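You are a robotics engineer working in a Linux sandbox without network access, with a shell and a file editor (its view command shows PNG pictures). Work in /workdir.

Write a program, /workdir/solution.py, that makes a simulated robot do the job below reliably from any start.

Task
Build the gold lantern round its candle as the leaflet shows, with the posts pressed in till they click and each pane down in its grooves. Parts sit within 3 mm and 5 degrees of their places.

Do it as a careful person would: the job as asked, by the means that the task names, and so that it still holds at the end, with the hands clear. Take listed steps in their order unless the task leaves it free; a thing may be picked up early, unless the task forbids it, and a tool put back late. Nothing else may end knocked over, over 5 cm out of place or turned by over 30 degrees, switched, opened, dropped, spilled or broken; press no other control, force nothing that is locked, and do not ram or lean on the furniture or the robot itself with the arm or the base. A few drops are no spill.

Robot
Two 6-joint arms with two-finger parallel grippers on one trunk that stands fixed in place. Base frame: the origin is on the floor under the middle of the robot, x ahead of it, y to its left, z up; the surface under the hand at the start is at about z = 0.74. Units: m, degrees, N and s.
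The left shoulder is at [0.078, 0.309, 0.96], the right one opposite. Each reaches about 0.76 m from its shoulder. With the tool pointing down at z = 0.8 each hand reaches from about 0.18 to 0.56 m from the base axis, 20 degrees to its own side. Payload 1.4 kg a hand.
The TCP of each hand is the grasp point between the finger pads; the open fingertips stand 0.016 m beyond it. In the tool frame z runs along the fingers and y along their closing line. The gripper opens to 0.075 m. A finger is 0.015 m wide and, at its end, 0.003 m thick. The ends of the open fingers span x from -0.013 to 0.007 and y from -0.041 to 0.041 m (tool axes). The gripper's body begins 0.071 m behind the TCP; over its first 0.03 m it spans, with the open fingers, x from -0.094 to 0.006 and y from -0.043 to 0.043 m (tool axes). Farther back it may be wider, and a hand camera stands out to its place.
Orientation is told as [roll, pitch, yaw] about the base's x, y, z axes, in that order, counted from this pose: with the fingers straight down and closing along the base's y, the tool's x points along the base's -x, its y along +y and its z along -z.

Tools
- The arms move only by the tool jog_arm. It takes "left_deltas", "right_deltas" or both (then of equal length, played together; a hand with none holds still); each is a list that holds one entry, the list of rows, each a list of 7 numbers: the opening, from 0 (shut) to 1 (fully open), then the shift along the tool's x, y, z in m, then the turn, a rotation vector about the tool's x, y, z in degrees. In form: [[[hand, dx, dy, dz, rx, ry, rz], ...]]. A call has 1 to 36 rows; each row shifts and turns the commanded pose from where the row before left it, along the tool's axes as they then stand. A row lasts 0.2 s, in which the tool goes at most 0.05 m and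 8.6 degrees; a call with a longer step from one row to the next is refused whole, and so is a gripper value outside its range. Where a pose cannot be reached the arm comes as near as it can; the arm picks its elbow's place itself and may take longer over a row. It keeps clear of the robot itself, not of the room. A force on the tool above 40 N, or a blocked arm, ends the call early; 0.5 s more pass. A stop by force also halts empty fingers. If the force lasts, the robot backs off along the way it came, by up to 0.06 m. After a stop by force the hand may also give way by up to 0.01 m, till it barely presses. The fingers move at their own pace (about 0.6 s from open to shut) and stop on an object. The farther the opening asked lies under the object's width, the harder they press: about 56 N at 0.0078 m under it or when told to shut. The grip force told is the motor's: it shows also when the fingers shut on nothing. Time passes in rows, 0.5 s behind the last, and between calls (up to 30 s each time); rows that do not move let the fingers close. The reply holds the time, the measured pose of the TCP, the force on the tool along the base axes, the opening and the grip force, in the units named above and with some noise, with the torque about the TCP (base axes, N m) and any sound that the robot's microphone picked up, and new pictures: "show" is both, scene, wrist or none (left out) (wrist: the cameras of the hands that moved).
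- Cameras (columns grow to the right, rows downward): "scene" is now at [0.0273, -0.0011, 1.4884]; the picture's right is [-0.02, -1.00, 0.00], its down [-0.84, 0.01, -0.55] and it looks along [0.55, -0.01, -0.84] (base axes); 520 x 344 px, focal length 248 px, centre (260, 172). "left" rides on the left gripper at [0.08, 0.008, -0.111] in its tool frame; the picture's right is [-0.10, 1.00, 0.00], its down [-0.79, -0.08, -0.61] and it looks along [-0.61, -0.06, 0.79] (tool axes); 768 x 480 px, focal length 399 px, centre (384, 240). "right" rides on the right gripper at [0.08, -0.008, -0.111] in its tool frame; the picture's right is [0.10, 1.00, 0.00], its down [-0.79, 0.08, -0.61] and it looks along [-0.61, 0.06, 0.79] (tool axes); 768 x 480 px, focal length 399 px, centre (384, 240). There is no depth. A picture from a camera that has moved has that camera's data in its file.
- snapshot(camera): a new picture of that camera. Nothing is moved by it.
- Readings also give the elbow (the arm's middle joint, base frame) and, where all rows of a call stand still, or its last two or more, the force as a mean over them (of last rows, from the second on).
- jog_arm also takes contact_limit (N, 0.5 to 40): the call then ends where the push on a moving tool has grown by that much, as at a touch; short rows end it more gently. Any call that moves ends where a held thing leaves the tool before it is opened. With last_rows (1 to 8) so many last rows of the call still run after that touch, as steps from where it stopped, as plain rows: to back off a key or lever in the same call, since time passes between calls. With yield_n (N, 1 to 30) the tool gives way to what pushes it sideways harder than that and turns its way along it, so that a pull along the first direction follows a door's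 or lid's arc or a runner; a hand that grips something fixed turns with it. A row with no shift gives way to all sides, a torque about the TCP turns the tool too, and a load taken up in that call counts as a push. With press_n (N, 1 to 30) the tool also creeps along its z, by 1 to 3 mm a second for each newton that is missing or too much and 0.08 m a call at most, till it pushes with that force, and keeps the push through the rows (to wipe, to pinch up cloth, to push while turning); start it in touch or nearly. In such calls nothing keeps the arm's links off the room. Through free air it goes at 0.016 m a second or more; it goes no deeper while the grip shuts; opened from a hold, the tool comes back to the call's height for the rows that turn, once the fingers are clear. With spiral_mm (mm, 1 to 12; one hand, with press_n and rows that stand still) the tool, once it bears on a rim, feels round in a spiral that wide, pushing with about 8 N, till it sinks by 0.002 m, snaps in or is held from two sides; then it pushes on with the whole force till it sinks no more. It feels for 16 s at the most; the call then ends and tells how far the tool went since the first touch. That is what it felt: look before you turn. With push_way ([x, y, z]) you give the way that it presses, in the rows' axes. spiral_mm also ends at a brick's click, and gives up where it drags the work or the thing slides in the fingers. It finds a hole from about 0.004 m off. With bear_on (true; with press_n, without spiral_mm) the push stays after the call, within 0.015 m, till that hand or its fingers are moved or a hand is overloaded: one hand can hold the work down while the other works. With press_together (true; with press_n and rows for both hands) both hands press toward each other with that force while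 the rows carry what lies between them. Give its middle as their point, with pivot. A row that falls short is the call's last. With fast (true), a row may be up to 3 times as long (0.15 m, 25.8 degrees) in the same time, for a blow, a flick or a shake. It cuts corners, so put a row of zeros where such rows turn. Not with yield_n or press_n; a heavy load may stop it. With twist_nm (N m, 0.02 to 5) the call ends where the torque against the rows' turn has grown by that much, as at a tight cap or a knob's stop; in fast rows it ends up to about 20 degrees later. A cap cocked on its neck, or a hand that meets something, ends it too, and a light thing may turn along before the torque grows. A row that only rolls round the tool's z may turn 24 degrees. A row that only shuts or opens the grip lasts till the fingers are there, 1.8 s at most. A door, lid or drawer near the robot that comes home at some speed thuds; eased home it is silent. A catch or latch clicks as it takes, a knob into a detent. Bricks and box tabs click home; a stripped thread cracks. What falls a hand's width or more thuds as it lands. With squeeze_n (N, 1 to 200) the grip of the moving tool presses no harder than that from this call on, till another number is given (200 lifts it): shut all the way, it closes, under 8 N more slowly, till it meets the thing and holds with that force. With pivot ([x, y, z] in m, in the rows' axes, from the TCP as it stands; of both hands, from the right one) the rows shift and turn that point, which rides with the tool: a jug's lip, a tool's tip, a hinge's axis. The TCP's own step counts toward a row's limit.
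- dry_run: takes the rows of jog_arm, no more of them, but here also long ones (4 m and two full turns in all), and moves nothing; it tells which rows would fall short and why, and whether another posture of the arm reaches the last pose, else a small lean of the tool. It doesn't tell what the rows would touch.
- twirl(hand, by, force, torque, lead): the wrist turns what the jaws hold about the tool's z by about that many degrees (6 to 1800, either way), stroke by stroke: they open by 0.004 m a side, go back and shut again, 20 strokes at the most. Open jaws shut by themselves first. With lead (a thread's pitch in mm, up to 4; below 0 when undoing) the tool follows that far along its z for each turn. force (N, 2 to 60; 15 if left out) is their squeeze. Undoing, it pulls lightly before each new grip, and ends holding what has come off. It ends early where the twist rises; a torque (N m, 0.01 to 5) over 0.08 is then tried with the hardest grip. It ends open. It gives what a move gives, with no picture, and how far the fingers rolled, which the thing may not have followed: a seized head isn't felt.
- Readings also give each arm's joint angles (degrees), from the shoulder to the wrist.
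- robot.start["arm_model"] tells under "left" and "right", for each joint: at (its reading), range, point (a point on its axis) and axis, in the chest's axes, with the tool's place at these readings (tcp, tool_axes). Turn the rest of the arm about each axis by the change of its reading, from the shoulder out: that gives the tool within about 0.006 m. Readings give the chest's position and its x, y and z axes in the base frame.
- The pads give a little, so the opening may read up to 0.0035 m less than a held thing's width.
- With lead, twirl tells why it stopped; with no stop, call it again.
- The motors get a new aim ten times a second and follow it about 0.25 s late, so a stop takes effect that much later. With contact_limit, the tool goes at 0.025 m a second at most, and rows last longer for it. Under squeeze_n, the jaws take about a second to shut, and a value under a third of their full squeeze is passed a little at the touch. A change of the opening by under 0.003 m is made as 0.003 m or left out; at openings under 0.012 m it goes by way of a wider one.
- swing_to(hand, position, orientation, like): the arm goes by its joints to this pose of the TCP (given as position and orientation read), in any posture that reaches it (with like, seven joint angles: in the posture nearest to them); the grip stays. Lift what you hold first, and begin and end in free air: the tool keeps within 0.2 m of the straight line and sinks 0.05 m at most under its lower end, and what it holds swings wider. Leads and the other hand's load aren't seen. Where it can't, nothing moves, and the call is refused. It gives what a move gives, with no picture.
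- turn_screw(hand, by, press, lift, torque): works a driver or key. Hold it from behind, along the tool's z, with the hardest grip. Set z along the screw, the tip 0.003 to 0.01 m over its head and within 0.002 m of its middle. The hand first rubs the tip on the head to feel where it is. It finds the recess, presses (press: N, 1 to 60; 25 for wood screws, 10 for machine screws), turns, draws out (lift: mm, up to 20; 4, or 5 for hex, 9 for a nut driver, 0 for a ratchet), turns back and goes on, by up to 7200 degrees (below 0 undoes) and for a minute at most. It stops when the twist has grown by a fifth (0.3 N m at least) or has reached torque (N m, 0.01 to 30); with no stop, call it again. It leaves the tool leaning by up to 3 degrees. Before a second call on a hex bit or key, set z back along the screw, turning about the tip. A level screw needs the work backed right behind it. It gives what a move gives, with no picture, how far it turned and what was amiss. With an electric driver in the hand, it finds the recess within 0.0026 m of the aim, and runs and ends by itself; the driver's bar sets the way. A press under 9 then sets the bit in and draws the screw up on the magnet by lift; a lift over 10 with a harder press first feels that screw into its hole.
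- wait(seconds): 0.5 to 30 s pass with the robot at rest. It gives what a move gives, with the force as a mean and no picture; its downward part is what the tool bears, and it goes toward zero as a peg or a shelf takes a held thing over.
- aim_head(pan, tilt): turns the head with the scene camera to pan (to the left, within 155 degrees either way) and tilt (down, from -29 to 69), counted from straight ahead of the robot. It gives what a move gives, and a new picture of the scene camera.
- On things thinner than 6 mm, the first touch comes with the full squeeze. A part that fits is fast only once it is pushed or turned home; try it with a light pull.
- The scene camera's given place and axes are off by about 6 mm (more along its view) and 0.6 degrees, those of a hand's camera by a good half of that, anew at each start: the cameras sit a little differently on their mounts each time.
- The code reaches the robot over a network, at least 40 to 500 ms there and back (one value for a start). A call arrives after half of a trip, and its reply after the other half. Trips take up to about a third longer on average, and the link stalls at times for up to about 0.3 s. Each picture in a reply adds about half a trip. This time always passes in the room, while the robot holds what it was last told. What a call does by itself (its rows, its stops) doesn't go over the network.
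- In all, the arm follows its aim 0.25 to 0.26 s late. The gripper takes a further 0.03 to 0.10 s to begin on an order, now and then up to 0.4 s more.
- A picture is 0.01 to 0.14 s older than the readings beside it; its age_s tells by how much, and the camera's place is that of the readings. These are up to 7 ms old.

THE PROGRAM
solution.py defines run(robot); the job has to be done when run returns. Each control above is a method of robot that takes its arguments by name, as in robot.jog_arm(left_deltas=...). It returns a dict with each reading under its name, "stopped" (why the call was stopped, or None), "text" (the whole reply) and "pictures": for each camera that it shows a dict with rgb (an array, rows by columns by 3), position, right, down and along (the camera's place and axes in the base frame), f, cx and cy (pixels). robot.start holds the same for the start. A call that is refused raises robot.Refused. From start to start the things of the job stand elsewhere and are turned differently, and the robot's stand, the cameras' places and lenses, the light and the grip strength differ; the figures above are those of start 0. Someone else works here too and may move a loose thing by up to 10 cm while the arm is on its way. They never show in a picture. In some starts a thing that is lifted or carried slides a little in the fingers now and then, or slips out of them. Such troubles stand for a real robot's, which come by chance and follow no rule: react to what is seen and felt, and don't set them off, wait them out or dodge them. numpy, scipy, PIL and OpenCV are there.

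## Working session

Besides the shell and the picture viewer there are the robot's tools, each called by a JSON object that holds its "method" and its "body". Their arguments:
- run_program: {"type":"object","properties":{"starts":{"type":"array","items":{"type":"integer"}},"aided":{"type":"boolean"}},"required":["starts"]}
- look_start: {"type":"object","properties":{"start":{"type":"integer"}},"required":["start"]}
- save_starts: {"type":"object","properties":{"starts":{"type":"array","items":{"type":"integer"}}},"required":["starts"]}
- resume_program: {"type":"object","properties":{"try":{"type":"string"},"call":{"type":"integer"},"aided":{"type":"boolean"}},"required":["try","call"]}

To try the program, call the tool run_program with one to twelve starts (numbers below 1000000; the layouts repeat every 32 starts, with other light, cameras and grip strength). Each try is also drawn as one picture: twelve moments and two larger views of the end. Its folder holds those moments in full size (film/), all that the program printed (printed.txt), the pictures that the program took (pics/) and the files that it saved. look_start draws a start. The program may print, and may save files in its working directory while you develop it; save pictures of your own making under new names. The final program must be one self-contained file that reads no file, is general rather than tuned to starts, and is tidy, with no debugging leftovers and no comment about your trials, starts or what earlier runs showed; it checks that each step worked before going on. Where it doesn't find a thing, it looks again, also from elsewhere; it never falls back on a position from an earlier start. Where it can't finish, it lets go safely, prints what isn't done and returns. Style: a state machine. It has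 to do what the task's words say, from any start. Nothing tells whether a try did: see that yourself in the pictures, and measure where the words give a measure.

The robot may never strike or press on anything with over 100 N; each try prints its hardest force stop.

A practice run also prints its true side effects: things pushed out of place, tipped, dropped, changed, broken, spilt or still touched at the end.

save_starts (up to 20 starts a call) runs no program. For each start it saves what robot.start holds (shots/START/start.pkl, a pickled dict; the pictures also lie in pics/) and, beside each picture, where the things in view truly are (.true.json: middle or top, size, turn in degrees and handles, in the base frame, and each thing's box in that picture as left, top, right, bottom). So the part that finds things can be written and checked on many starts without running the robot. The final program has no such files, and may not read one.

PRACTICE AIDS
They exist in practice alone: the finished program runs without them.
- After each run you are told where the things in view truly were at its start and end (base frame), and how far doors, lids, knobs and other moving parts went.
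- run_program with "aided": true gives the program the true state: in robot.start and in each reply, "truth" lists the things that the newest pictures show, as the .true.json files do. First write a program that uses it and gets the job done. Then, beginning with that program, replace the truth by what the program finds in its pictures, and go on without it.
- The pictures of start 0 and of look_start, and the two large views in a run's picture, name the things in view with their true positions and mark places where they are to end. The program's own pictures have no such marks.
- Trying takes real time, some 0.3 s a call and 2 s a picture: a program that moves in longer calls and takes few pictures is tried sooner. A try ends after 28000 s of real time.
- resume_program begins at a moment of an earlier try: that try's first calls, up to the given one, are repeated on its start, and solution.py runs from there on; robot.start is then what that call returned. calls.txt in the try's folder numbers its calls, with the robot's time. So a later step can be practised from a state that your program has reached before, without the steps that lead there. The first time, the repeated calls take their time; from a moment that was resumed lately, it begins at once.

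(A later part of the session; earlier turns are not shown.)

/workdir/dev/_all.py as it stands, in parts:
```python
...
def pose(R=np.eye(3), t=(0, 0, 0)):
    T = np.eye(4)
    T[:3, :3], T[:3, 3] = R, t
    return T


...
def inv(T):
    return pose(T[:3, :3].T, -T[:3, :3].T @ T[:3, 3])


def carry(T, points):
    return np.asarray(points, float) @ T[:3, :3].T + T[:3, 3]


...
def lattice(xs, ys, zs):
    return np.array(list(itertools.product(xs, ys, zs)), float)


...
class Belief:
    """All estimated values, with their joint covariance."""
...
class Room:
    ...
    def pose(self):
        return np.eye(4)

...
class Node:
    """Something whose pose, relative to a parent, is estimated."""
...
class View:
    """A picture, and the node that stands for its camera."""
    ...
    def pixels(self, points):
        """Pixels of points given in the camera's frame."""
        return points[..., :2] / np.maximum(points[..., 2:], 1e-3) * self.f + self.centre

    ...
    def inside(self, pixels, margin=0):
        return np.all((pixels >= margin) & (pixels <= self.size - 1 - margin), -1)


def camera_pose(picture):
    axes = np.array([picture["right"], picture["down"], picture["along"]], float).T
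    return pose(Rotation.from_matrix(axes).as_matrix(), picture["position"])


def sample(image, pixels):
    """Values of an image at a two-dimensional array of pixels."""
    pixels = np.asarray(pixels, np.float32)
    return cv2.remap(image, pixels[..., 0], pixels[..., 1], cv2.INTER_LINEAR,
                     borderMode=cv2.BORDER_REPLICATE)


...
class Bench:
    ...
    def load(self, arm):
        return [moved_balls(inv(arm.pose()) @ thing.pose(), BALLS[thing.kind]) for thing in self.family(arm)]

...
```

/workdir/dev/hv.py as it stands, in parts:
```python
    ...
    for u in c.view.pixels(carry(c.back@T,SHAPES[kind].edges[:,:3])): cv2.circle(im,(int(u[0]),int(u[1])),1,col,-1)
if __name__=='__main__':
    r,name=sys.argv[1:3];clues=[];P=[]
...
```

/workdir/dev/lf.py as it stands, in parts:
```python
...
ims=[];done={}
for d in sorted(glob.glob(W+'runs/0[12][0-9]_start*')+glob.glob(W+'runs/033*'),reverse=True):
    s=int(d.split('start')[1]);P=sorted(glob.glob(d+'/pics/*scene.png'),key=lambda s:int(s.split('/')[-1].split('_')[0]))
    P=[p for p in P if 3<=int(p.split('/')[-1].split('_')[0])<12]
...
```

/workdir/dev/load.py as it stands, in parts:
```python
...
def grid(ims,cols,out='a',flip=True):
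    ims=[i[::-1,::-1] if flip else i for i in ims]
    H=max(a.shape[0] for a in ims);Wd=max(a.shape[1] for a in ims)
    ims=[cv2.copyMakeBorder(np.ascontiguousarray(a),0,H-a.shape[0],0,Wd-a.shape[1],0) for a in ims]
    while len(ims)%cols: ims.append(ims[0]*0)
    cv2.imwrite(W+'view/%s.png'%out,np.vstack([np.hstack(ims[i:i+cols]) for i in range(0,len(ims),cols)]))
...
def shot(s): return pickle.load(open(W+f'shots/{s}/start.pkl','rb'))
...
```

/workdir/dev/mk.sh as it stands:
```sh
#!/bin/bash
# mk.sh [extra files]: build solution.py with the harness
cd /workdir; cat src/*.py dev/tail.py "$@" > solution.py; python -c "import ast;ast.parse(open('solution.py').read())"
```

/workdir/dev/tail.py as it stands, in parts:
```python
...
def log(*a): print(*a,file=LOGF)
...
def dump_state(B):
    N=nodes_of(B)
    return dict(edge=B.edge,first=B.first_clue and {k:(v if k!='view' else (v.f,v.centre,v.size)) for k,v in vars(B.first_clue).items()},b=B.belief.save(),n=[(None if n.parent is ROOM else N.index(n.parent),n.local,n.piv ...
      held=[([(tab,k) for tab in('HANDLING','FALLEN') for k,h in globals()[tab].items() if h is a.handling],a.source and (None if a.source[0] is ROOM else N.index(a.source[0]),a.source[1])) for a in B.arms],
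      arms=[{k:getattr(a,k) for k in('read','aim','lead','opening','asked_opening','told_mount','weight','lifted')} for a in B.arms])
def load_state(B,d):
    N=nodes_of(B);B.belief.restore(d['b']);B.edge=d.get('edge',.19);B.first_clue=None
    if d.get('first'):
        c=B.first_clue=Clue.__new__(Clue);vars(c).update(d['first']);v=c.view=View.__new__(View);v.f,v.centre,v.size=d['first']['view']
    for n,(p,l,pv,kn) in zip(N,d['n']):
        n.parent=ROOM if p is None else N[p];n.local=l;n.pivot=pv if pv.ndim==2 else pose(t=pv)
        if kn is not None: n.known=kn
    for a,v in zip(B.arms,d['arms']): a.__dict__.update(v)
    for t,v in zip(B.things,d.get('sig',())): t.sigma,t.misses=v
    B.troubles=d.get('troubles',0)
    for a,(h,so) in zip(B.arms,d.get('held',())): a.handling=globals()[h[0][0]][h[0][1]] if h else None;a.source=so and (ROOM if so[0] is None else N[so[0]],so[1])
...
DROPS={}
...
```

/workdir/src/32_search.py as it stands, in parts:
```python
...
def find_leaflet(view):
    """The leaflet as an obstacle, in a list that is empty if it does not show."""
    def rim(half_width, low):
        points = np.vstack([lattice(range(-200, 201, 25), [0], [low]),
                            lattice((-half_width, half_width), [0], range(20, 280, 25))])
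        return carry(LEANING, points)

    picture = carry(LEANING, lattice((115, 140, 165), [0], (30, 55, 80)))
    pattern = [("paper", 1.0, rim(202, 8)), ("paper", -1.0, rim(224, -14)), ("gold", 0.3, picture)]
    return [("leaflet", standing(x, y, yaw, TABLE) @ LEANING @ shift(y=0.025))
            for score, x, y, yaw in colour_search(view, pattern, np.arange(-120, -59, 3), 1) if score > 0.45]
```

```bash
cd /workdir; sed -i 's/, 1) if score > 0.45\]/, 1)\n            if score > 0.45 and x > 0.48]/' src/32_search.py; tail -18 src/32_search.py; grep -l "left the tool" runs/*/log.txt | while read f; do echo == $f; grep -B4 -m1 "left the tool" $f | grep -v "miss\|settle" | sed 's/  */ /g' | cut -c1-170; done
```

```text
        scores[:, max(i - 10, 0):i + 11, max(j - 10, 0):j + 11] = -1
    return found


def find_leaflet(view):
    """The leaflet as an obstacle, in a list that is empty if it does not show."""
    def rim(half_width, low):
        points = np.vstack([lattice(range(-200, 201, 25), [0], [low]),
                            lattice((-half_width, half_width), [0], range(20, 280, 25))])
        return carry(LEANING, points)

    picture = carry(LEANING, lattice((115, 140, 165), [0], (30, 55, 80)))
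    pattern = [("paper", 1.0, rim(202, 8)), ("paper", -1.0, rim(224, -14)), ("gold", 0.3, picture)]
    return [("leaflet", standing(x, y, yaw, TABLE) @ LEANING @ shift(y=0.025))
            for score, x, y, yaw in colour_search(view, pattern, np.arange(-120, -59, 3), 1)
            if score > 0.45 and x > 0.48]


== runs/019_start0/log.txt
 37 t62.9 l 3 rows sum [ -6. -1.2 -21.4] at [466.2 77.1 807.5] F [3.5, -2.1, -1.5] op 0.0391 
 38 LOOK l roof:44/0.77 postB:69/1.00 candle:60/0.75 post0:35/1.00 post3:97/1.00 0.1s
 39 t64.8 l 12 rows sum [ 129.1 -129.4 -63.3] at [396.4 35.6 855.8] F [1.1, -0.5, 0.8] op 0.0 stopped in row 5 (left hand): the held thing left the tool; the commanded po
== runs/019_start2/log.txt
 61 LOOK l postB:38/1.00 paneB:5/1.00 post0:132/0.92 post1:136/0.94 post2:109/0.85 post3:135/0.99 0.1s
 62 t84.8 r 17 rows sum [ -61. -363.3 -174.7] at [ 276.5 -400.6 1032.1] F [0.8, 1.0, -0.7] op 0.075 
 63 t93.5 l 36 rows sum [-140. -170.7 -142.9] at [ 475.6 -54.6 1029.2] F [-1.3, 0.0, -0.7] op 0.0 stopped in row 36 (left hand): the held thing left the tool; the command
== runs/023_start12/log.txt
 462 t527.2 l 4 rows sum [ -7.9 1.4 -21.2] at [248.1 287.4 821.4] F [-0.2, 0.2, -2.4] op 0.0272 
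 463 LOOK l base:38/0.87 roof:57/1.00 postB:67/1.00 post1:4/0.50 post3:10/0.10 0.1s
 465 t529.6 l 18 rows sum [-315.4 17.7 -73. ] at [289.7 283.9 906.3] F [2.0, 0.3, -0.3] op 0.0 stopped in row 5 (left hand): the held thing left the tool; the commanded p
== runs/024_start5/log.txt
 17 t31.1 r 3 rows sum [ -4.9 0.4 -21.6] at [ 379. -145.9 804.2] F [-0.2, 0.3, -1.0] op 0.0388 
 18 LOOK r base:225/0.95 postB:17/0.94 paneB:55/0.95 candle:62/0.82 pane0:137/0.83 pane1:28/0.68 pane2:1/1.00 0.1s
 20 t34.4 r 9 rows sum [-57.3 144.8 -34.6] at [443.1 -23. 856.4] F [-1.1, -0.8, 1.1] op 0.0 stopped in row 7 (right hand): the held thing left the tool; the commanded pos
== runs/026_start7/log.txt
 734 t834.7 r 5 rows sum [ -9.6 1.7 -32. ] at [ 491.2 -390.8 873.2] F [-0.4, -0.3, 0.0] op 0.0032 
 735 LOOK r paneB:54/0.98 pane3:81/0.86 0.1s
 737 t840.0 r 36 rows sum [ 176.6 205.4 -219.8] at [ 392.9 -206. 986.4] F [1.4, 0.0, 0.0] op 0.0 stopped in row 22 (right hand): the held thing left the tool; the command
== runs/027_start7/log.txt
 11 t884.2 r 2 rows sum [0. 0. 0.] at [ 285.7 -249.3 755.9] F [-0.6, -1.7, 4.2] op 0.0246 
 SHIFT pane3 [ 2.43 -0.25 -7.64 -0.36 3.07 -0.24]
 12 LOOK r base:26/1.00 pane3:121/0.80 0.1s
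 TRUTH [([240.0, -200.0, 742.0], 78.0, [740.0, 744.0])]
 13 t885.7 r 5 rows sum [0 0 0] at [ 288.8 -251. 756.2] F [1.2, -0.6, 2.1] op 0.0 stopped in row 4 (right hand): the held thing left the tool; the commanded pose is now t
== runs/033_start34/log.txt
 21 t30.9 l 3 rows sum [20. 1.9 -4. ] at [361.5 -52.9 786.8] F [1.0, -1.3, -7.1] op 0.0495 
 22 t32.2 l 3 rows sum [20.1 0.5 -3.7] at [341.6 -55.1 787.7] F [2.0, -1.4, -7.4] op 0.0495 
 23 t34.1 l 3 rows sum [19.9 -0.5 -3.6] at [328.7 -67.9 814.3] F [-0.3, -0.3, -0.9] op 0.0 stopped in row 3 (left hand): the held thing left the tool; the commanded pose 
```

```bash
cd /workdir; cat > dev/x_drop.py <<'EOF'
_run=run
KINDS=('candle','post','pane','roof')
def run(robot):
    r=np.random.default_rng(int(robot.start['pictures']['scene']['rgb'].sum()))
    for k in KINDS:
        if k!='candle' or r.random()<.5: DROPS[k]=[None]*(r.integers(4) if k in('post','pane') else 0)+[r.uniform(.1,1)]
    log('DROPS',DROPS);_run(robot)
EOF
python - <<'EOF'
s=open('/workdir/dev/tail.py').read()
s=s.replace("return dict(edge=B.edge,","return dict(leaflet=B.leaflet,edge=B.edge,").replace("B.first_clue=None\n","B.first_clue=None;B.leaflet=d.get('leaflet',[])\n")
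open('/workdir/dev/tail.py','w').write(s)
EOF
dev/mk.sh dev/x_drop.py
```

```text
(no output)
```

{"method": "run_program", "body": {"starts": [9,15,18,19,20,22], "aided": true}}

```text
start 9: the program ran to its end; ended at 354 s after 158 calls; force stops 0; side effects: none; picture: runs/034_start9/film.png
truly, at the start (base frame, m): lantern base middle [0.496, -0.139, 0.754], turned -78.0 degrees; lantern candle middle [0.772, -0.295, 0.78], turned 23.0 degrees; lantern roof middle [0.384, 0.352, 0.776], turned 177.0 degrees; trellis pane middle [0.477, -0.36, 0.804], turned -94.0 degrees; trellis pane middle [0.527, -0.364, 0.804], turned -94.0 degrees; trellis pane middle [0.577, -0.367, 0.804], turned -94.0 degrees; trellis pane middle [0.627, -0.371, 0.804], turned -94.0 degrees; lantern post middle [0.542, 0.37, 0.813], turned -93.0 degrees; lantern post middle [0.539, 0.311, 0.813], turned -93.0 degrees; lantern post middle [0.536, 0.251, 0.813], turned -93.0 degrees; lantern post middle [0.534, 0.191, 0.813], turned -93.0 degrees; slotted block middle [0.552, -0.365, 0.753], turned -94.0 degrees; post block middle [0.538, 0.281, 0.75], turned -93.0 degrees; lantern leaflet middle [0.712, 0.017, 0.873], turned -92.0 degrees
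truly, at the end (base frame, m): lantern base middle [0.372, -0.049, 0.754], turned -87.0 degrees; lantern candle middle [0.652, -0.262, 0.76], turned 114.0 degrees; lantern roof middle [0.384, 0.352, 0.776], turned 177.0 degrees; trellis pane middle [0.477, -0.36, 0.804], turned -94.0 degrees; trellis pane middle [0.527, -0.364, 0.804], turned -94.0 degrees; trellis pane middle [0.577, -0.367, 0.804], turned -94.0 degrees; trellis pane middle [0.627, -0.371, 0.804], turned -94.0 degrees; lantern post middle [0.542, 0.37, 0.813], turned -93.0 degrees; lantern post middle [0.539, 0.311, 0.813], turned -93.0 degrees; lantern post middle [0.536, 0.251, 0.813], turned -93.0 degrees; lantern post middle [0.534, 0.191, 0.813], turned -93.0 degrees; slotted block middle [0.552, -0.365, 0.753], turned -94.0 degrees; post block middle [0.538, 0.281, 0.75], turned -93.0 degrees
48 set_candle Trouble: dropped on purpose
The candle has slipped out of the fingers.
71 set_candle Trouble: no hand can take a candle to its place
87 set_candle Trouble: the candle is not seen where it should be
100 set_candle Trouble: the candle is not seen where it should be
121 set_candle Trouble: no hand can take a candle to its place
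133 set_candle Trouble: no hand can take a candle to its place
140 set_candle Trouble: no hand can take a candle to its place
146 set_candle Trouble: no hand can take a candle to its place
152 set_candle Trouble: no hand can take a candle to its place
158 set_candle Trouble: no hand can take a candle to its place
Not done: candle (1), post (4), pane (4), roof (1)
calls 158 pics 86 real s 399 cpu 205

start 15: the program ran to its end; ended at 183 s after 146 calls; force stops 0; side effects: none; picture: runs/034_start15/film.png
truly, at the start (base frame, m): lantern base middle [0.43, -0.104, 0.754], turned 148.0 degrees; lantern candle middle [0.272, -0.213, 0.78], turned 62.0 degrees; lantern roof middle [0.297, 0.158, 0.776], turned -30.0 degrees; trellis pane middle [0.354, -0.412, 0.804], turned -72.0 degrees; trellis pane middle [0.402, -0.397, 0.804], turned -72.0 degrees; trellis pane middle [0.449, -0.382, 0.804], turned -72.0 degrees; trellis pane middle [0.497, -0.366, 0.804], turned -72.0 degrees; lantern post middle [0.516, 0.259, 0.813], turned -109.0 degrees; lantern post middle [0.497, 0.202, 0.813], turned -109.0 degrees; lantern post middle [0.477, 0.145, 0.813], turned -109.0 degrees; lantern post middle [0.458, 0.088, 0.813], turned -109.0 degrees; slotted block middle [0.426, -0.389, 0.753], turned -72.0 degrees; post block middle [0.487, 0.173, 0.75], turned -109.0 degrees
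truly, at the end (base frame, m): lantern base middle [0.319, -0.051, 0.754], turned -177.0 degrees; lantern candle middle [0.32, -0.051, 0.8], turned 66.0 degrees; lantern roof middle [0.297, 0.158, 0.776], turned -30.0 degrees; trellis pane middle [0.354, -0.412, 0.804], turned -72.0 degrees; trellis pane middle [0.402, -0.397, 0.804], turned -72.0 degrees; trellis pane middle [0.449, -0.382, 0.804], turned -72.0 degrees; trellis pane middle [0.497, -0.366, 0.804], turned -72.0 degrees; lantern post middle [0.516, 0.259, 0.813], turned -109.0 degrees; lantern post middle [0.497, 0.202, 0.813], turned -109.0 degrees; lantern post middle [0.477, 0.145, 0.813], turned -109.0 degrees; lantern post middle [0.414, -0.061, 0.749], turned -101.0 degrees; slotted block middle [0.426, -0.389, 0.753], turned -72.0 degrees; post block middle [0.487, 0.173, 0.75], turned -109.0 degrees; large crystal ball middle [0.46, -0.675, 0.757], turned -90.0 degrees
72 set_post Trouble: the left arm did not get there: stopped in row 8 (left hand): the held thing left the tool; the commanded pose is now the measured one
The post has slipped out of the fingers.
93 set_post Trouble: no hand can take a post to its place
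104 set_post Trouble: no hand can take a post to its place
110 set_post Trouble: no hand can take a post to its place
116 set_post Trouble: no hand can take a post to its place
122 set_post Trouble: no hand can take a post to its place
128 set_post Trouble: no hand can take a post to its place
134 set_post Trouble: no hand can take a post to its place
140 set_post Trouble: no hand can take a post to its place
146 set_post Trouble: no hand can take a post to its place
Not done: post (4), pane (4), roof (1)
calls 146 pics 81 real s 177 cpu 55

start 18: the program ran to its end; ended at 42 s after 33 calls; force stops 0; side effects: none; picture: runs/034_start18/film.png
truly, at the start (base frame, m): lantern base middle [0.374, -0.245, 0.754], turned -86.0 degrees; lantern candle middle [0.529, -0.142, 0.78], turned -114.0 degrees; lantern roof middle [0.389, 0.032, 0.776], turned 130.0 degrees; trellis pane middle [0.419, -0.448, 0.804], turned -80.0 degrees; trellis pane middle [0.469, -0.439, 0.804], turned -80.0 degrees; trellis pane middle [0.518, -0.43, 0.804], turned -80.0 degrees; trellis pane middle [0.567, -0.421, 0.804], turned -80.0 degrees; lantern post middle [0.543, 0.157, 0.813], turned -80.0 degrees; lantern post middle [0.554, 0.098, 0.813], turned -80.0 degrees; lantern post middle [0.565, 0.039, 0.813], turned -80.0 degrees; slotted block middle [0.493, -0.434, 0.753], turned -80.0 degrees; post block middle [0.549, 0.128, 0.75], turned -80.0 degrees
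truly, at the end (base frame, m): lantern base middle [0.374, -0.245, 0.754], turned -86.0 degrees; lantern candle middle [0.529, -0.142, 0.78], turned -114.0 degrees; lantern roof middle [0.389, 0.032, 0.776], turned 130.0 degrees; trellis pane middle [0.419, -0.448, 0.804], turned -80.0 degrees; trellis pane middle [0.469, -0.439, 0.804], turned -80.0 degrees; trellis pane middle [0.518, -0.43, 0.804], turned -80.0 degrees; trellis pane middle [0.567, -0.421, 0.804], turned -80.0 degrees; lantern post middle [0.532, 0.216, 0.813], turned -80.0 degrees; lantern post middle [0.543, 0.157, 0.813], turned -80.0 degrees; lantern post middle [0.554, 0.098, 0.813], turned -80.0 degrees; lantern post middle [0.565, 0.039, 0.813], turned -80.0 degrees; slotted block middle [0.493, -0.434, 0.753], turned -80.0 degrees
2 survey Trouble: the left arm did not get there: None
5 survey Trouble: the left arm did not get there: None
8 survey Trouble: the left arm did not get there: None
11 survey Trouble: the left arm did not get there: None
14 survey Trouble: the left arm did not get there: None
17 survey Trouble: the left arm did not get there: None
20 survey Trouble: the left arm did not get there: None
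23 survey Trouble: the left arm did not get there: None
26 survey Trouble: the left arm did not get there: None
29 survey Trouble: the left arm did not get there: None
Trouble: the left arm did not get there: None
Not done: candle (1), post (4), pane (4), roof (1)
calls 33 pics 0 real s 20 cpu 1

start 19: the program ran to its end; ended at 33 s after 33 calls; force stops 0; side effects: none; picture: runs/034_start19/film.png
truly, at the start (base frame, m): lantern base middle [0.47, -0.143, 0.754], turned -163.0 degrees; lantern candle middle [0.343, -0.092, 0.78], turned -98.0 degrees; lantern roof middle [0.377, 0.17, 0.776], turned 136.0 degrees; trellis pane middle [0.25, -0.436, 0.804], turned -82.0 degrees; trellis pane middle [0.3, -0.429, 0.804], turned -82.0 degrees; trellis pane middle [0.349, -0.422, 0.804], turned -82.0 degrees; trellis pane middle [0.399, -0.415, 0.804], turned -82.0 degrees; lantern post middle [0.558, 0.245, 0.813], turned -84.0 degrees; lantern post middle [0.564, 0.185, 0.813], turned -84.0 degrees; lantern post middle [0.571, 0.125, 0.813], turned -84.0 degrees; lantern post middle [0.577, 0.066, 0.813], turned -84.0 degrees; slotted block middle [0.324, -0.425, 0.753], turned -82.0 degrees; post block middle [0.568, 0.155, 0.75], turned -84.0 degrees
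truly, at the end (base frame, m): lantern base middle [0.47, -0.143, 0.754], turned -163.0 degrees; lantern candle middle [0.343, -0.092, 0.78], turned -98.0 degrees; lantern roof middle [0.377, 0.17, 0.776], turned 136.0 degrees; trellis pane middle [0.25, -0.436, 0.804], turned -82.0 degrees; trellis pane middle [0.3, -0.429, 0.804], turned -82.0 degrees; trellis pane middle [0.349, -0.422, 0.804], turned -82.0 degrees; trellis pane middle [0.399, -0.415, 0.804], turned -82.0 degrees; lantern post middle [0.558, 0.245, 0.813], turned -84.0 degrees; lantern post middle [0.564, 0.185, 0.813], turned -84.0 degrees; lantern post middle [0.571, 0.125, 0.813], turned -84.0 degrees; lantern post middle [0.577, 0.066, 0.813], turned -84.0 degrees; slotted block middle [0.324, -0.425, 0.753], turned -82.0 degrees
2 survey Trouble: the left arm did not get there: None
5 survey Trouble: the left arm did not get there: None
8 survey Trouble: the left arm did not get there: None
11 survey Trouble: the left arm did not get there: None
14 survey Trouble: the left arm did not get there: None
17 survey Trouble: the left arm did not get there: None
20 survey Trouble: the left arm did not get there: None
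23 survey Trouble: the left arm did not get there: None
26 survey Trouble: the left arm did not get there: None
29 survey Trouble: the left arm did not get there: None
Trouble: the left arm did not get there: None
Not done: candle (1), post (4), pane (4), roof (1)
calls 33 pics 0 real s 15 cpu 1

start 20: the program ran to its end; ended at 1106 s after 703 calls; force stops 0; side effects: none; picture: runs/034_start20/film.png
truly, at the start (base frame, m): lantern base middle [0.399, -0.06, 0.754], turned -70.0 degrees; lantern candle middle [0.364, -0.25, 0.78], turned 3.0 degrees; lantern roof middle [0.314, 0.154, 0.776], turned -155.0 degrees; trellis pane middle [0.328, -0.428, 0.804], turned -80.0 degrees; trellis pane middle [0.377, -0.419, 0.804], turned -80.0 degrees; trellis pane middle [0.426, -0.41, 0.804], turned -80.0 degrees; trellis pane middle [0.475, -0.401, 0.804], turned -80.0 degrees; lantern post middle [0.536, 0.19, 0.813], turned -84.0 degrees; lantern post middle [0.542, 0.131, 0.813], turned -84.0 degrees; lantern post middle [0.549, 0.071, 0.813], turned -84.0 degrees; lantern post middle [0.555, 0.011, 0.813], turned -84.0 degrees; post block middle [0.545, 0.101, 0.75], turned -84.0 degrees; slotted block middle [0.401, -0.415, 0.753], turned -80.0 degrees; large crystal ball middle [0.46, -0.675, 0.757], turned -90.0 degrees; cross arm middle [0.325, -0.825, 0.761], turned -90.0 degrees; small crystal ball middle [0.46, -0.76, 0.755], turned -90.0 degrees
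truly, at the end (base frame, m): lantern base middle [0.325, -0.064, 0.754], turned -102.0 degrees; lantern candle middle [0.324, -0.063, 0.8], turned 5.0 degrees; lantern roof middle [0.285, 0.224, 0.77], turned -75.0 degrees; trellis pane middle [0.335, -0.016, 0.818], turned -12.0 degrees; trellis pane middle [0.372, -0.073, 0.818], turned -102.0 degrees; trellis pane middle [0.278, -0.053, 0.818], turned 77.0 degrees; trellis pane middle [0.314, -0.11, 0.818], turned -12.0 degrees; lantern post middle [0.362, -0.121, 0.814], turned 168.0 degrees; lantern post middle [0.268, -0.101, 0.814], turned 78.0 degrees; lantern post middle [0.382, -0.027, 0.814], turned -103.0 degrees; lantern post middle [0.288, -0.007, 0.814], turned -102.0 degrees; slotted block middle [0.403, -0.421, 0.753], turned -78.0 degrees; large crystal ball middle [0.46, -0.675, 0.757], turned -90.0 degrees
193 set_post Trouble: dropped on purpose
The post has slipped out of the fingers.
378 set_pane Trouble: dropped on purpose
The pane has slipped out of the fingers.
601 set_roof Trouble: dropped on purpose
The roof has slipped out of the fingers.
648 set_roof Trouble: no hand can take a roof to its place
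660 set_roof Trouble: no hand can take a roof to its place
667 set_roof Trouble: no hand can take a roof to its place
673 set_roof Trouble: no hand can take a roof to its place
679 set_roof Trouble: no hand can take a roof to its place
685 set_roof Trouble: no hand can take a roof to its place
691 set_roof Trouble: no hand can take a roof to its place
697 set_roof Trouble: no hand can take a roof to its place
703 set_roof Trouble: no hand can take a roof to its place
Not done: roof (1)
calls 703 pics 228 real s 1112 cpu 92

start 22: the program ran to its end; ended at 1035 s after 826 calls; force stops 0; side effects: none; picture: runs/034_start22/film.png
truly, at the start (base frame, m): lantern base middle [0.465, 0.027, 0.754], turned 105.0 degrees; lantern candle middle [0.297, 0.013, 0.78], turned 81.0 degrees; lantern roof middle [0.337, 0.433, 0.776], turned -152.0 degrees; trellis pane middle [0.311, -0.2, 0.804], turned -92.0 degrees; trellis pane middle [0.361, -0.201, 0.804], turned -92.0 degrees; trellis pane middle [0.411, -0.203, 0.804], turned -92.0 degrees; trellis pane middle [0.461, -0.204, 0.804], turned -92.0 degrees; lantern post middle [0.571, 0.315, 0.813], turned -85.0 degrees; lantern post middle [0.577, 0.255, 0.813], turned -85.0 degrees; lantern post middle [0.582, 0.195, 0.813], turned -85.0 degrees; large crystal ball middle [0.46, -0.575, 0.757], turned -90.0 degrees; slotted block middle [0.386, -0.202, 0.753], turned -92.0 degrees; post block middle [0.574, 0.285, 0.75], turned -85.0 degrees; small crystal ball middle [0.46, -0.66, 0.755], turned -90.0 degrees; cross arm middle [0.325, -0.725, 0.761], turned -90.0 degrees; crystal drop middle [0.54, -0.655, 0.776], turned -90.0 degrees
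truly, at the end (base frame, m): lantern base middle [0.335, -0.014, 0.754], turned 3.0 degrees; lantern candle middle [0.335, -0.014, 0.8], turned 40.0 degrees; lantern roof middle [0.403, 0.229, 0.77], turned -72.0 degrees; trellis pane middle [0.337, -0.061, 0.818], turned -177.0 degrees; trellis pane middle [0.287, -0.016, 0.818], turned -87.0 degrees; trellis pane middle [0.333, 0.035, 0.818], turned -177.0 degrees; trellis pane middle [0.383, -0.012, 0.818], turned 93.0 degrees; lantern post middle [0.38, 0.036, 0.814], turned -88.0 degrees; lantern post middle [0.289, -0.064, 0.814], turned -177.0 degrees; lantern post middle [0.385, -0.06, 0.814], turned -87.0 degrees; lantern post middle [0.284, 0.032, 0.814], turned -177.0 degrees; slotted block middle [0.386, -0.202, 0.753], turned -92.0 degrees; large crystal ball middle [0.46, -0.575, 0.757], turned -90.0 degrees; small crystal ball middle [0.46, -0.66, 0.755], turned -90.0 degrees; post block middle [0.573, 0.285, 0.75], turned -85.0 degrees; cross arm middle [0.325, -0.725, 0.761], turned -90.0 degrees
78 set_post Trouble: dropped on purpose
The post has slipped out of the fingers.
321 set_pane Trouble: dropped on purpose
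The pane has slipped out of the fingers.
604 set_roof Trouble: dropped on purpose
The roof has slipped out of the fingers.
665 find Trouble: the roof is not found
726 find Trouble: the roof is not found
774 set_roof Trouble: no hand can take a roof to its place
786 set_roof Trouble: no hand can take a roof to its place
794 set_roof Trouble: no hand can take a roof to its place
803 set_roof Trouble: no hand can take a roof to its place
810 set_roof Trouble: no hand can take a roof to its place
819 set_roof Trouble: no hand can take a roof to its place
826 set_roof Trouble: no hand can take a roof to its place
Not done: roof (1)
calls 826 pics 283 real s 1102 cpu 167
```

```bash
cd /workdir; cut -c1-250 runs/034_start18/log.txt | head -12;  cut -c1-250 runs/034_start19/log.txt | head -6; head -5 runs/034_start18/calls.txt | cut -c1-300; cd dev; python - <<'EOF'
from load import *
for s in range(32):
    d=shot(s);print(s,d['left_position'],d['left_orientation'],d['left_joint angles'],d['right_position'],d['right_joint angles'])
EOF
```

```text
DROPS {'candle': [0.8182261056267173], 'post': [None, None, 0.8185188937467791], 'pane': [None, None, None, 0.2864812534724584], 'roof': [0.6033207385968352]}
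   0 t STATE survey
   2 t4.3 l 16 rows sum [-54.6 403.8 -97.7] at [ 286.8  369.3 1031. ] F [6.9, -12.0, -1.6] op 0.0739   
   2 t TROUBLE Trouble('the left arm did not get there: None')
   2 t STATE recover
   3 t6.0 l 4 rows sum [ -7.7 -33.6   5.1] at [ 288.3  365.9 1031.6] F [-1.4, -1.0, -0.5] op 0.0749   
   3 t STATE survey
   5 t8.0 l 4 rows sum [ 8.8 33.1 -6.6] at [ 285.2  369.1 1031.1] F [7.5, -12.1, -1.5] op 0.0738   
   5 t TROUBLE Trouble('the left arm did not get there: None')
   5 t STATE recover
   6 t9.6 l 4 rows sum [ -6.2 -33.5   4.4] at [ 286.6  366.2 1031.3] F [1.3, 1.1, 1.6] op 0.0749   
   6 t STATE survey
DROPS {'candle': [0.17565880172560544], 'post': [0.7894853380874225], 'pane': [None, None, None, 0.28015564658431824], 'roof': [0.14919443143375938]}
   0 t STATE survey
   2 t3.7 l 14 rows sum [-54.  363.6 -91.7] at [ 281.4  381.1 1028. ] F [4.8, -7.1, 0.4] op 0.0742   
   2 t TROUBLE Trouble('the left arm did not get there: None')
   2 t STATE recover
   3 t5.0 l 3 rows sum [ -3.6 -21.2   5.7] at [ 281.5  378.1 1028.2] F [0.3, -1.1, 0.1] op 0.0749   
1 0.3 s dry_run
2 4.3 s jog_arm
3 6.0 s jog_arm
4 6.4 s dry_run
5 8.0 s jog_arm
0 [0.2755, 0.4415, 0.9641] [0.7, -0.1, 0.1] [-28.3, 4.8, 0.0, 103.2, 71.5, 90.6, -28.2] [0.3022, -0.1418, 0.9649] [28.9, 12.1, 0.0, 94.7, 73.2, 89.9, 28.9]
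1 [0.24, 0.4855, 0.9638] [0.8, 0.2, 0.0] [-39.3, 3.9, 0.0, 104.3, 71.5, 90.7, -39.3] [0.2789, -0.4368, 0.9629] [-27.1, 5.0, 0.0, 103.2, 71.4, 90.8, -27.0]
2 [0.2857, 0.4276, 1.0066] [0.8, -0.1, 0.1] [-24.9, 5.5, 0.0, 92.7, 81.3, 90.7, -24.8] [0.2313, -0.4928, 0.9971] [-41.5, 3.4, 0.0, 97.2, 79.0, 90.6, -41.5]
3 [0.2559, 0.4725, 1.0105] [0.9, 0.0, 0.1] [-35.4, 4.9, 0.0, 92.6, 82.0, 90.7, -35.2] [0.3137, -0.1131, 0.9646] [32.0, 17.3, 0.0, 88.0, 74.5, 89.7, 31.9]
4 [0.3709, 0.2035, 0.9647] [-0.4, 0.0, 0.0] [15.0, 21.1, 0.0, 83.0, 75.8, 89.6, 15.1] [0.2795, -0.4377, 1.0087] [-27.3, 5.3, 0.0, 92.5, 81.7, 90.5, -27.0]
5 [0.293, 0.1596, 1.0136] [-0.2, 0.1, 0.0] [26.7, 8.9, 0.0, 87.4, 83.8, 89.7, 26.7] [0.3078, -0.1255, 0.994] [30.9, 15.9, 0.0, 83.4, 81.6, 90.1, 30.9]
6 [0.2508, 0.4706, 1.0182] [0.5, -0.1, 0.1] [-35.9, 4.1, 0.0, 91.6, 83.9, 90.3, -35.7] [0.3062, -0.1306, 0.9647] [30.2, 14.1, 0.0, 92.2, 73.7, 89.8, 30.1]
7 [0.2875, 0.4258, 0.9638] [0.5, 0.5, -0.2] [-24.4, 6.2, 0.0, 101.9, 72.2, 90.7, -24.6] [0.2872, -0.1711, 1.0163] [25.4, 6.6, 0.0, 89.3, 84.1, 89.9, 25.5]
8 [0.3008, 0.3992, 0.9634] [0.9, -0.2, 0.2] [-18.8, 6.1, 0.0, 101.9, 71.5, 90.8, -18.6] [0.2057, -0.516, 0.9668] [-48.2, 2.8, 0.0, 104.8, 71.8, 90.8, -48.2]
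9 [0.2699, 0.4555, 0.964] [0.6, 0.0, 0.2] [-31.2, 5.4, 0.0, 102.6, 71.7, 90.5, -31.1] [0.3465, -0.1905, 0.9639] [18.2, 16.5, 0.0, 89.2, 74.0, 89.7, 18.3]
10 [0.3128, 0.1109, 0.9646] [0.4, 0.7, -0.1] [32.5, 18.4, 0.0, 86.9, 75.6, 90.0, 32.4] [0.3433, -0.1914, 0.9643] [18.3, 16.6, 0.0, 89.2, 74.9, 89.8, 18.2]
11 [0.2245, 0.5054, 1.0069] [0.8, 0.1, -0.1] [-44.2, 4.2, 0.0, 94.1, 81.2, 90.7, -44.2] [0.3194, -0.094, 0.9644] [34.0, 21.0, 0.0, 83.2, 75.9, 89.7, 33.9]
12 [0.3176, 0.2332, 0.9876] [0.4, 0.5, 0.1] [12.6, 8.5, 0.0, 93.8, 78.3, 90.2, 12.7] [0.2642, -0.0679, 0.9971] [43.0, 15.1, 0.0, 83.6, 81.4, 89.9, 43.1]
13 [0.3022, 0.3964, 0.9983] [0.8, 0.0, 0.1] [-18.2, 6.3, 0.0, 93.8, 79.6, 90.7, -18.1] [0.2044, -0.5209, 0.9962] [-49.2, 3.7, 0.0, 97.2, 78.8, 90.6, -49.0]
14 [0.2568, 0.0905, 0.9962] [-0.3, 0.1, 0.0] [40.9, 10.2, 0.0, 89.8, 79.8, 89.7, 40.8] [0.332, -0.2105, 0.965] [15.7, 12.9, 0.0, 93.6, 74.0, 89.8, 15.7]
15 [0.2875, 0.4276, 0.9637] [0.6, 0.1, 0.0] [-24.9, 6.1, 0.0, 101.9, 71.9, 90.6, -24.8] [0.3493, -0.183, 0.9644] [19.2, 18.0, 0.0, 87.2, 74.8, 89.7, 19.2]
16 [0.3173, 0.1055, 0.965] [-0.4, -0.2, 0.0] [32.7, 18.7, 0.0, 86.2, 74.7, 89.8, 32.7] [0.2899, -0.1664, 0.9954] [25.9, 7.1, 0.0, 93.6, 79.2, 89.8, 26.1]
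17 [0.2523, 0.4727, 0.9637] [0.6, 0.1, 0.0] [-35.9, 4.4, 0.0, 103.8, 71.6, 90.5, -35.9] [0.2702, -0.4526, 0.9632] [-30.6, 5.2, 0.0, 103.0, 71.5, 90.6, -30.5]
18 [0.2731, 0.0018, 0.9656] [0.0, -0.2, -0.2] [49.3, 27.4, 0.0, 73.8, 78.8, 90.2, 49.1] [0.2929, -0.2645, 0.9646] [7.2, 1.5, 0.0, 106.5, 71.9, 89.7, 7.2]
19 [0.2707, 0.0401, 0.9654] [-0.1, -0.3, -0.1] [45.7, 20.0, 0.0, 84.2, 75.5, 90.2, 45.6] [0.3216, -0.2302, 1.0078] [12.9, 9.3, 0.0, 88.1, 82.6, 90.1, 13.0]
20 [0.3227, 0.0899, 0.9647] [0.1, -0.2, 0.1] [34.5, 22.1, 0.0, 81.6, 76.2, 90.1, 34.5] [0.2253, -0.5062, 0.9917] [-44.3, 4.4, 0.0, 97.4, 77.8, 90.4, -44.1]
21 [0.2481, 0.4847, 0.9643] [0.8, 0.1, 0.0] [-38.1, 5.1, 0.0, 102.9, 71.6, 90.7, -38.1] [0.3099, -0.1213, 0.9647] [31.2, 15.9, 0.0, 89.9, 74.2, 89.8, 31.1]
22 [0.306, 0.2459, 0.9657] [-0.2, 0.4, 0.0] [10.4, 5.4, 0.0, 102.2, 72.7, 89.7, 10.4] [0.2864, -0.4236, 0.9622] [-24.2, 5.4, 0.0, 103.0, 71.3, 90.7, -24.0]
23 [0.2794, 0.4427, 0.9637] [0.7, -0.1, 0.1] [-28.2, 5.7, 0.0, 102.3, 71.6, 90.6, -28.1] [0.369, -0.2475, 0.9644] [8.4, 19.0, 0.0, 86.0, 75.3, 89.9, 8.5]
24 [0.2538, 0.474, 0.9639] [0.9, 0.0, 0.0] [-35.8, 4.6, 0.0, 103.5, 71.4, 90.7, -35.8] [0.2714, -0.4543, 1.0017] [-30.9, 5.5, 0.0, 94.0, 80.1, 90.5, -30.8]
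25 [0.2221, 0.5053, 0.9925] [0.7, 0.1, 0.0] [-44.6, 3.7, 0.0, 98.0, 77.9, 90.5, -44.5] [0.292, -0.415, 0.9634] [-22.2, 5.9, 0.0, 102.2, 71.9, 90.5, -22.8]
26 [0.2439, 0.4872, 0.9638] [0.7, 0.1, 0.1] [-39.1, 4.7, 0.0, 103.4, 71.5, 90.7, -39.0] [0.2775, -0.4392, 0.9932] [-27.6, 4.9, 0.0, 96.5, 78.2, 90.7, -27.5]
27 [0.2457, 0.4812, 1.0185] [0.6, 0.0, 0.2] [-38.0, 4.7, 0.0, 90.9, 84.1, 90.5, -37.9] [0.3151, -0.1101, 0.9648] [32.5, 18.1, 0.0, 87.0, 74.9, 90.1, 32.4]
28 [0.2768, 0.4463, 0.9655] [0.5, -0.3, 0.1] [-29.1, 5.5, 0.0, 102.0, 72.0, 90.3, -29.0] [0.247, -0.4783, 0.9635] [-37.5, 4.1, 0.0, 104.1, 71.5, 90.4, -37.4]
29 [0.3178, 0.106, 0.9648] [0.1, -0.1, 0.1] [32.8, 19.1, 0.0, 85.7, 75.2, 90.2, 32.9] [0.2344, -0.4906, 1.026] [-40.7, 4.2, 0.0, 89.8, 85.5, 90.6, -40.6]
30 [0.2895, 0.4193, 0.9628] [0.7, 0.0, 0.1] [-23.3, 5.6, 0.0, 102.6, 71.5, 90.6, -23.2] [0.2262, -0.5024, 0.9643] [-43.6, 4.0, 0.0, 104.1, 71.5, 90.6, -43.6]
31 [0.2881, 0.4288, 0.9648] [0.6, 0.0, 0.0] [-25.1, 6.1, 0.0, 101.6, 72.0, 90.5, -25.1] [0.2905, -0.1645, 1.0085] [26.1, 7.6, 0.0, 90.1, 82.2, 89.7, 26.3]
```

```bash
cd /workdir/dev; python - <<'EOF'
from load import *
ims=[cv2.imread(W+'runs/034_start%d/film/%s'%(s,sorted(os.listdir(W+'runs/034_start%d/film'%s))[k])) for s in (18,19) for k in (0,3)]
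ims+=[cv2.imread(W+'runs/034_start20/film/'+sorted(os.listdir(W+'runs/034_start20/film'))[-1]),cv2.imread(W+'runs/034_start15/film/'+sorted(os.listdir(W+'runs/034_start15/film'))[-1])]
grid(ims,2,flip=False)
EOF
```

```text
(no output)
```

View /workdir/view/a.png

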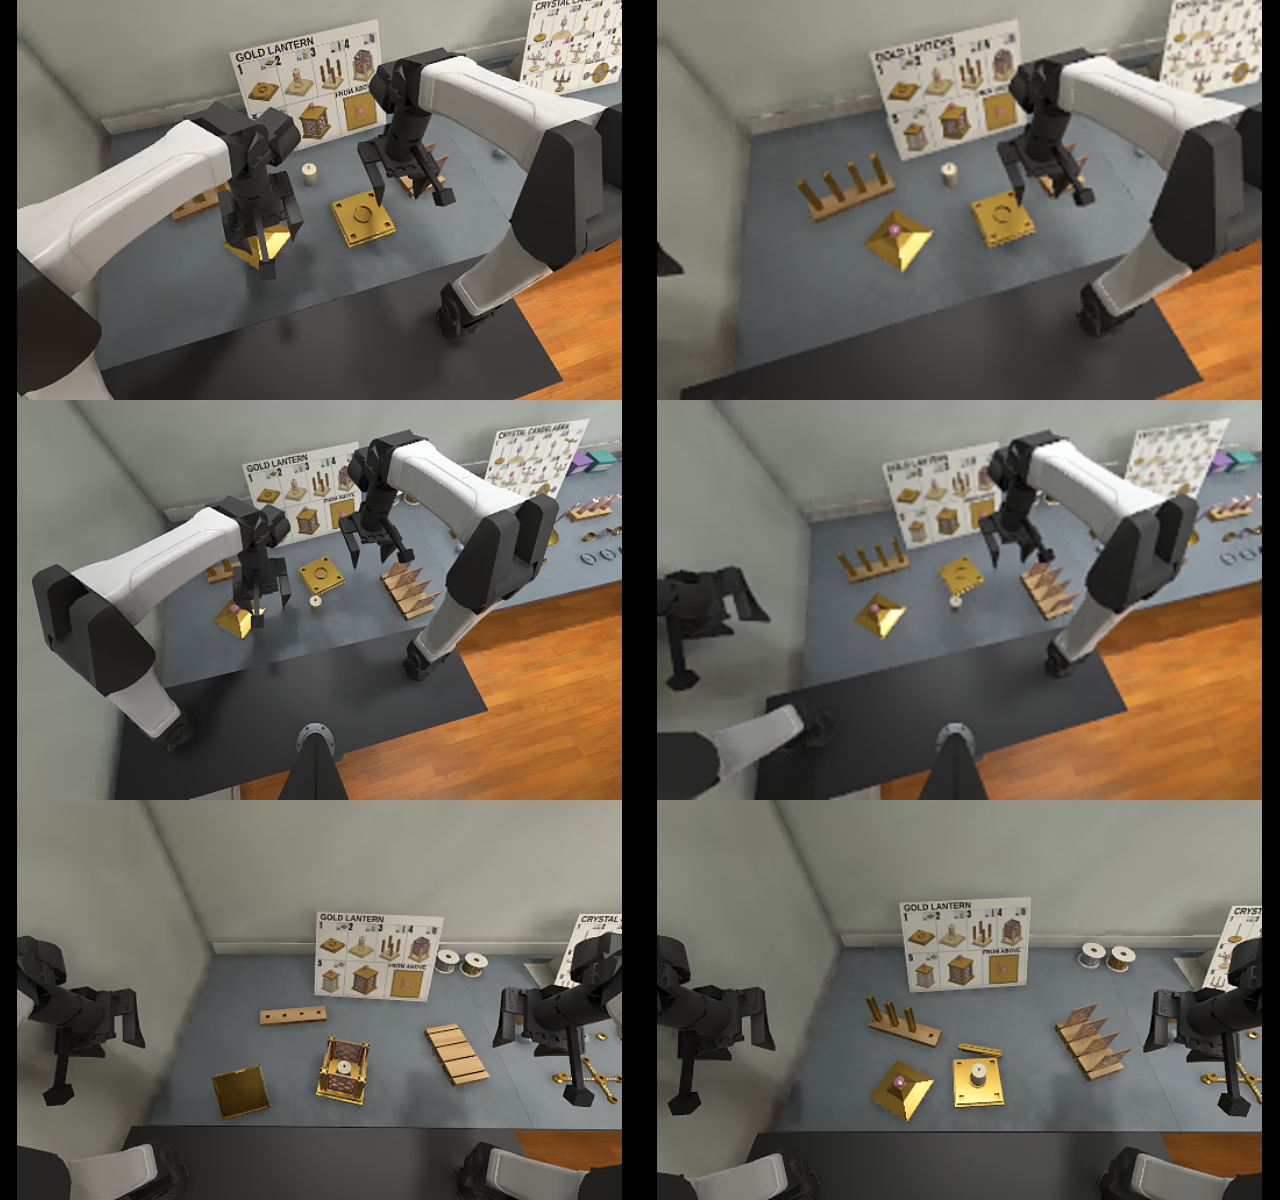

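```bash
cd /workdir/dev; cat > wl.py <<'EOF'
from load import *
done={}
for d in sorted(glob.glob(W+'runs/0[12][0-9]_start*')+glob.glob(W+'runs/03[34]*'),reverse=True):
    s=int(d.split('start')[1]);P=sorted(glob.glob(d+'/pics/*scene.png'),key=lambda s:int(s.split('/')[-1].split('_')[0]))
    P=[p for p in P if 3<=int(p.split('/')[-1].split('_')[0])<12]
    if s in done or not P: continue
    done[s]=P[-1]
def views():
    for s in range(32): yield 's%d'%s,shot(s)['pictures']['scene']
    for s,f in sorted(done.items()): yield 'r%d'%s,dict(json.load(open(f[:-4]+'.json')),rgb=cv2.imread(f)[...,::-1].copy())
if __name__=='__main__':
  ims=[]
  for name,p in views():
    v=View(p,Node(Belief(),np.zeros(6),camera_pose(p)))
    xs,ys=np.arange(.95,.2,-.005),np.arange(.9,.3,-.005)
    px=v.pixels(carry(inv(v.camera.pose()),lattice(xs,ys,[.74]).reshape(len(xs),-1,3)))
    im=(sample(p['rgb'][...,::-1].copy(),px)*v.inside(px)[...,None]).astype(np.uint8)
    for y in (.4,.5,.6,.7,.8): im[:6,int(round((.9-y)/.005))]=(0,0,255)
    cv2.putText(im,name,(2,140),0,.45,(0,255,255));ims.append(cv2.copyMakeBorder(im,0,2,0,2,0))
  grid(ims,13,flip=False)
EOF
python wl.py
```

```text
(no output)
```

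```bash
cd /workdir; ls; wc -l src/*.py; cat dev/wl.py
```

```text
dev
old
pics
runs
shots
solution.py
src
start0
view
    11 src/00_head.py
    90 src/10_geometry.py
    91 src/12_kinematics.py
    78 src/20_shapes_core.py
    21 src/22_gripper.py
    69 src/24_parts.py
   104 src/26_bulk.py
   106 src/28_belief.py
   217 src/30_vision.py
   104 src/32_search.py
   163 src/40_arm.py
    86 src/44_route.py
   191 src/48_bench.py
   236 src/52_plan.py
   283 src/56_skills.py
   130 src/57_flat.py
   157 src/58_hunt.py
   272 src/60_machine.py
  2409 total
from load import *
done={}
for d in sorted(glob.glob(W+'runs/0[12][0-9]_start*')+glob.glob(W+'runs/03[34]*'),reverse=True):
    s=int(d.split('start')[1]);P=sorted(glob.glob(d+'/pics/*scene.png'),key=lambda s:int(s.split('/')[-1].split('_')[0]))
    P=[p for p in P if 3<=int(p.split('/')[-1].split('_')[0])<12]
    if s in done or not P: continue
    done[s]=P[-1]
def views():
    for s in range(32): yield 's%d'%s,shot(s)['pictures']['scene']
    for s,f in sorted(done.items()): yield 'r%d'%s,dict(json.load(open(f[:-4]+'.json')),rgb=cv2.imread(f)[...,::-1].copy())
if __name__=='__main__':
  ims=[]
  for name,p in views():
    v=View(p,Node(Belief(),np.zeros(6),camera_pose(p)))
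    xs,ys=np.arange(.95,.2,-.005),np.arange(.9,.3,-.005)
    px=v.pixels(carry(inv(v.camera.pose()),lattice(xs,ys,[.74]).reshape(len(xs),-1,3)))
    im=(sample(p['rgb'][...,::-1].copy(),px)*v.inside(px)[...,None]).astype(np.uint8)
    for y in (.4,.5,.6,.7,.8): im[:6,int(round((.9-y)/.005))]=(0,0,255)
    cv2.putText(im,name,(2,140),0,.45,(0,255,255));ims.append(cv2.copyMakeBorder(im,0,2,0,2,0))
  grid(ims,13,flip=False)
```

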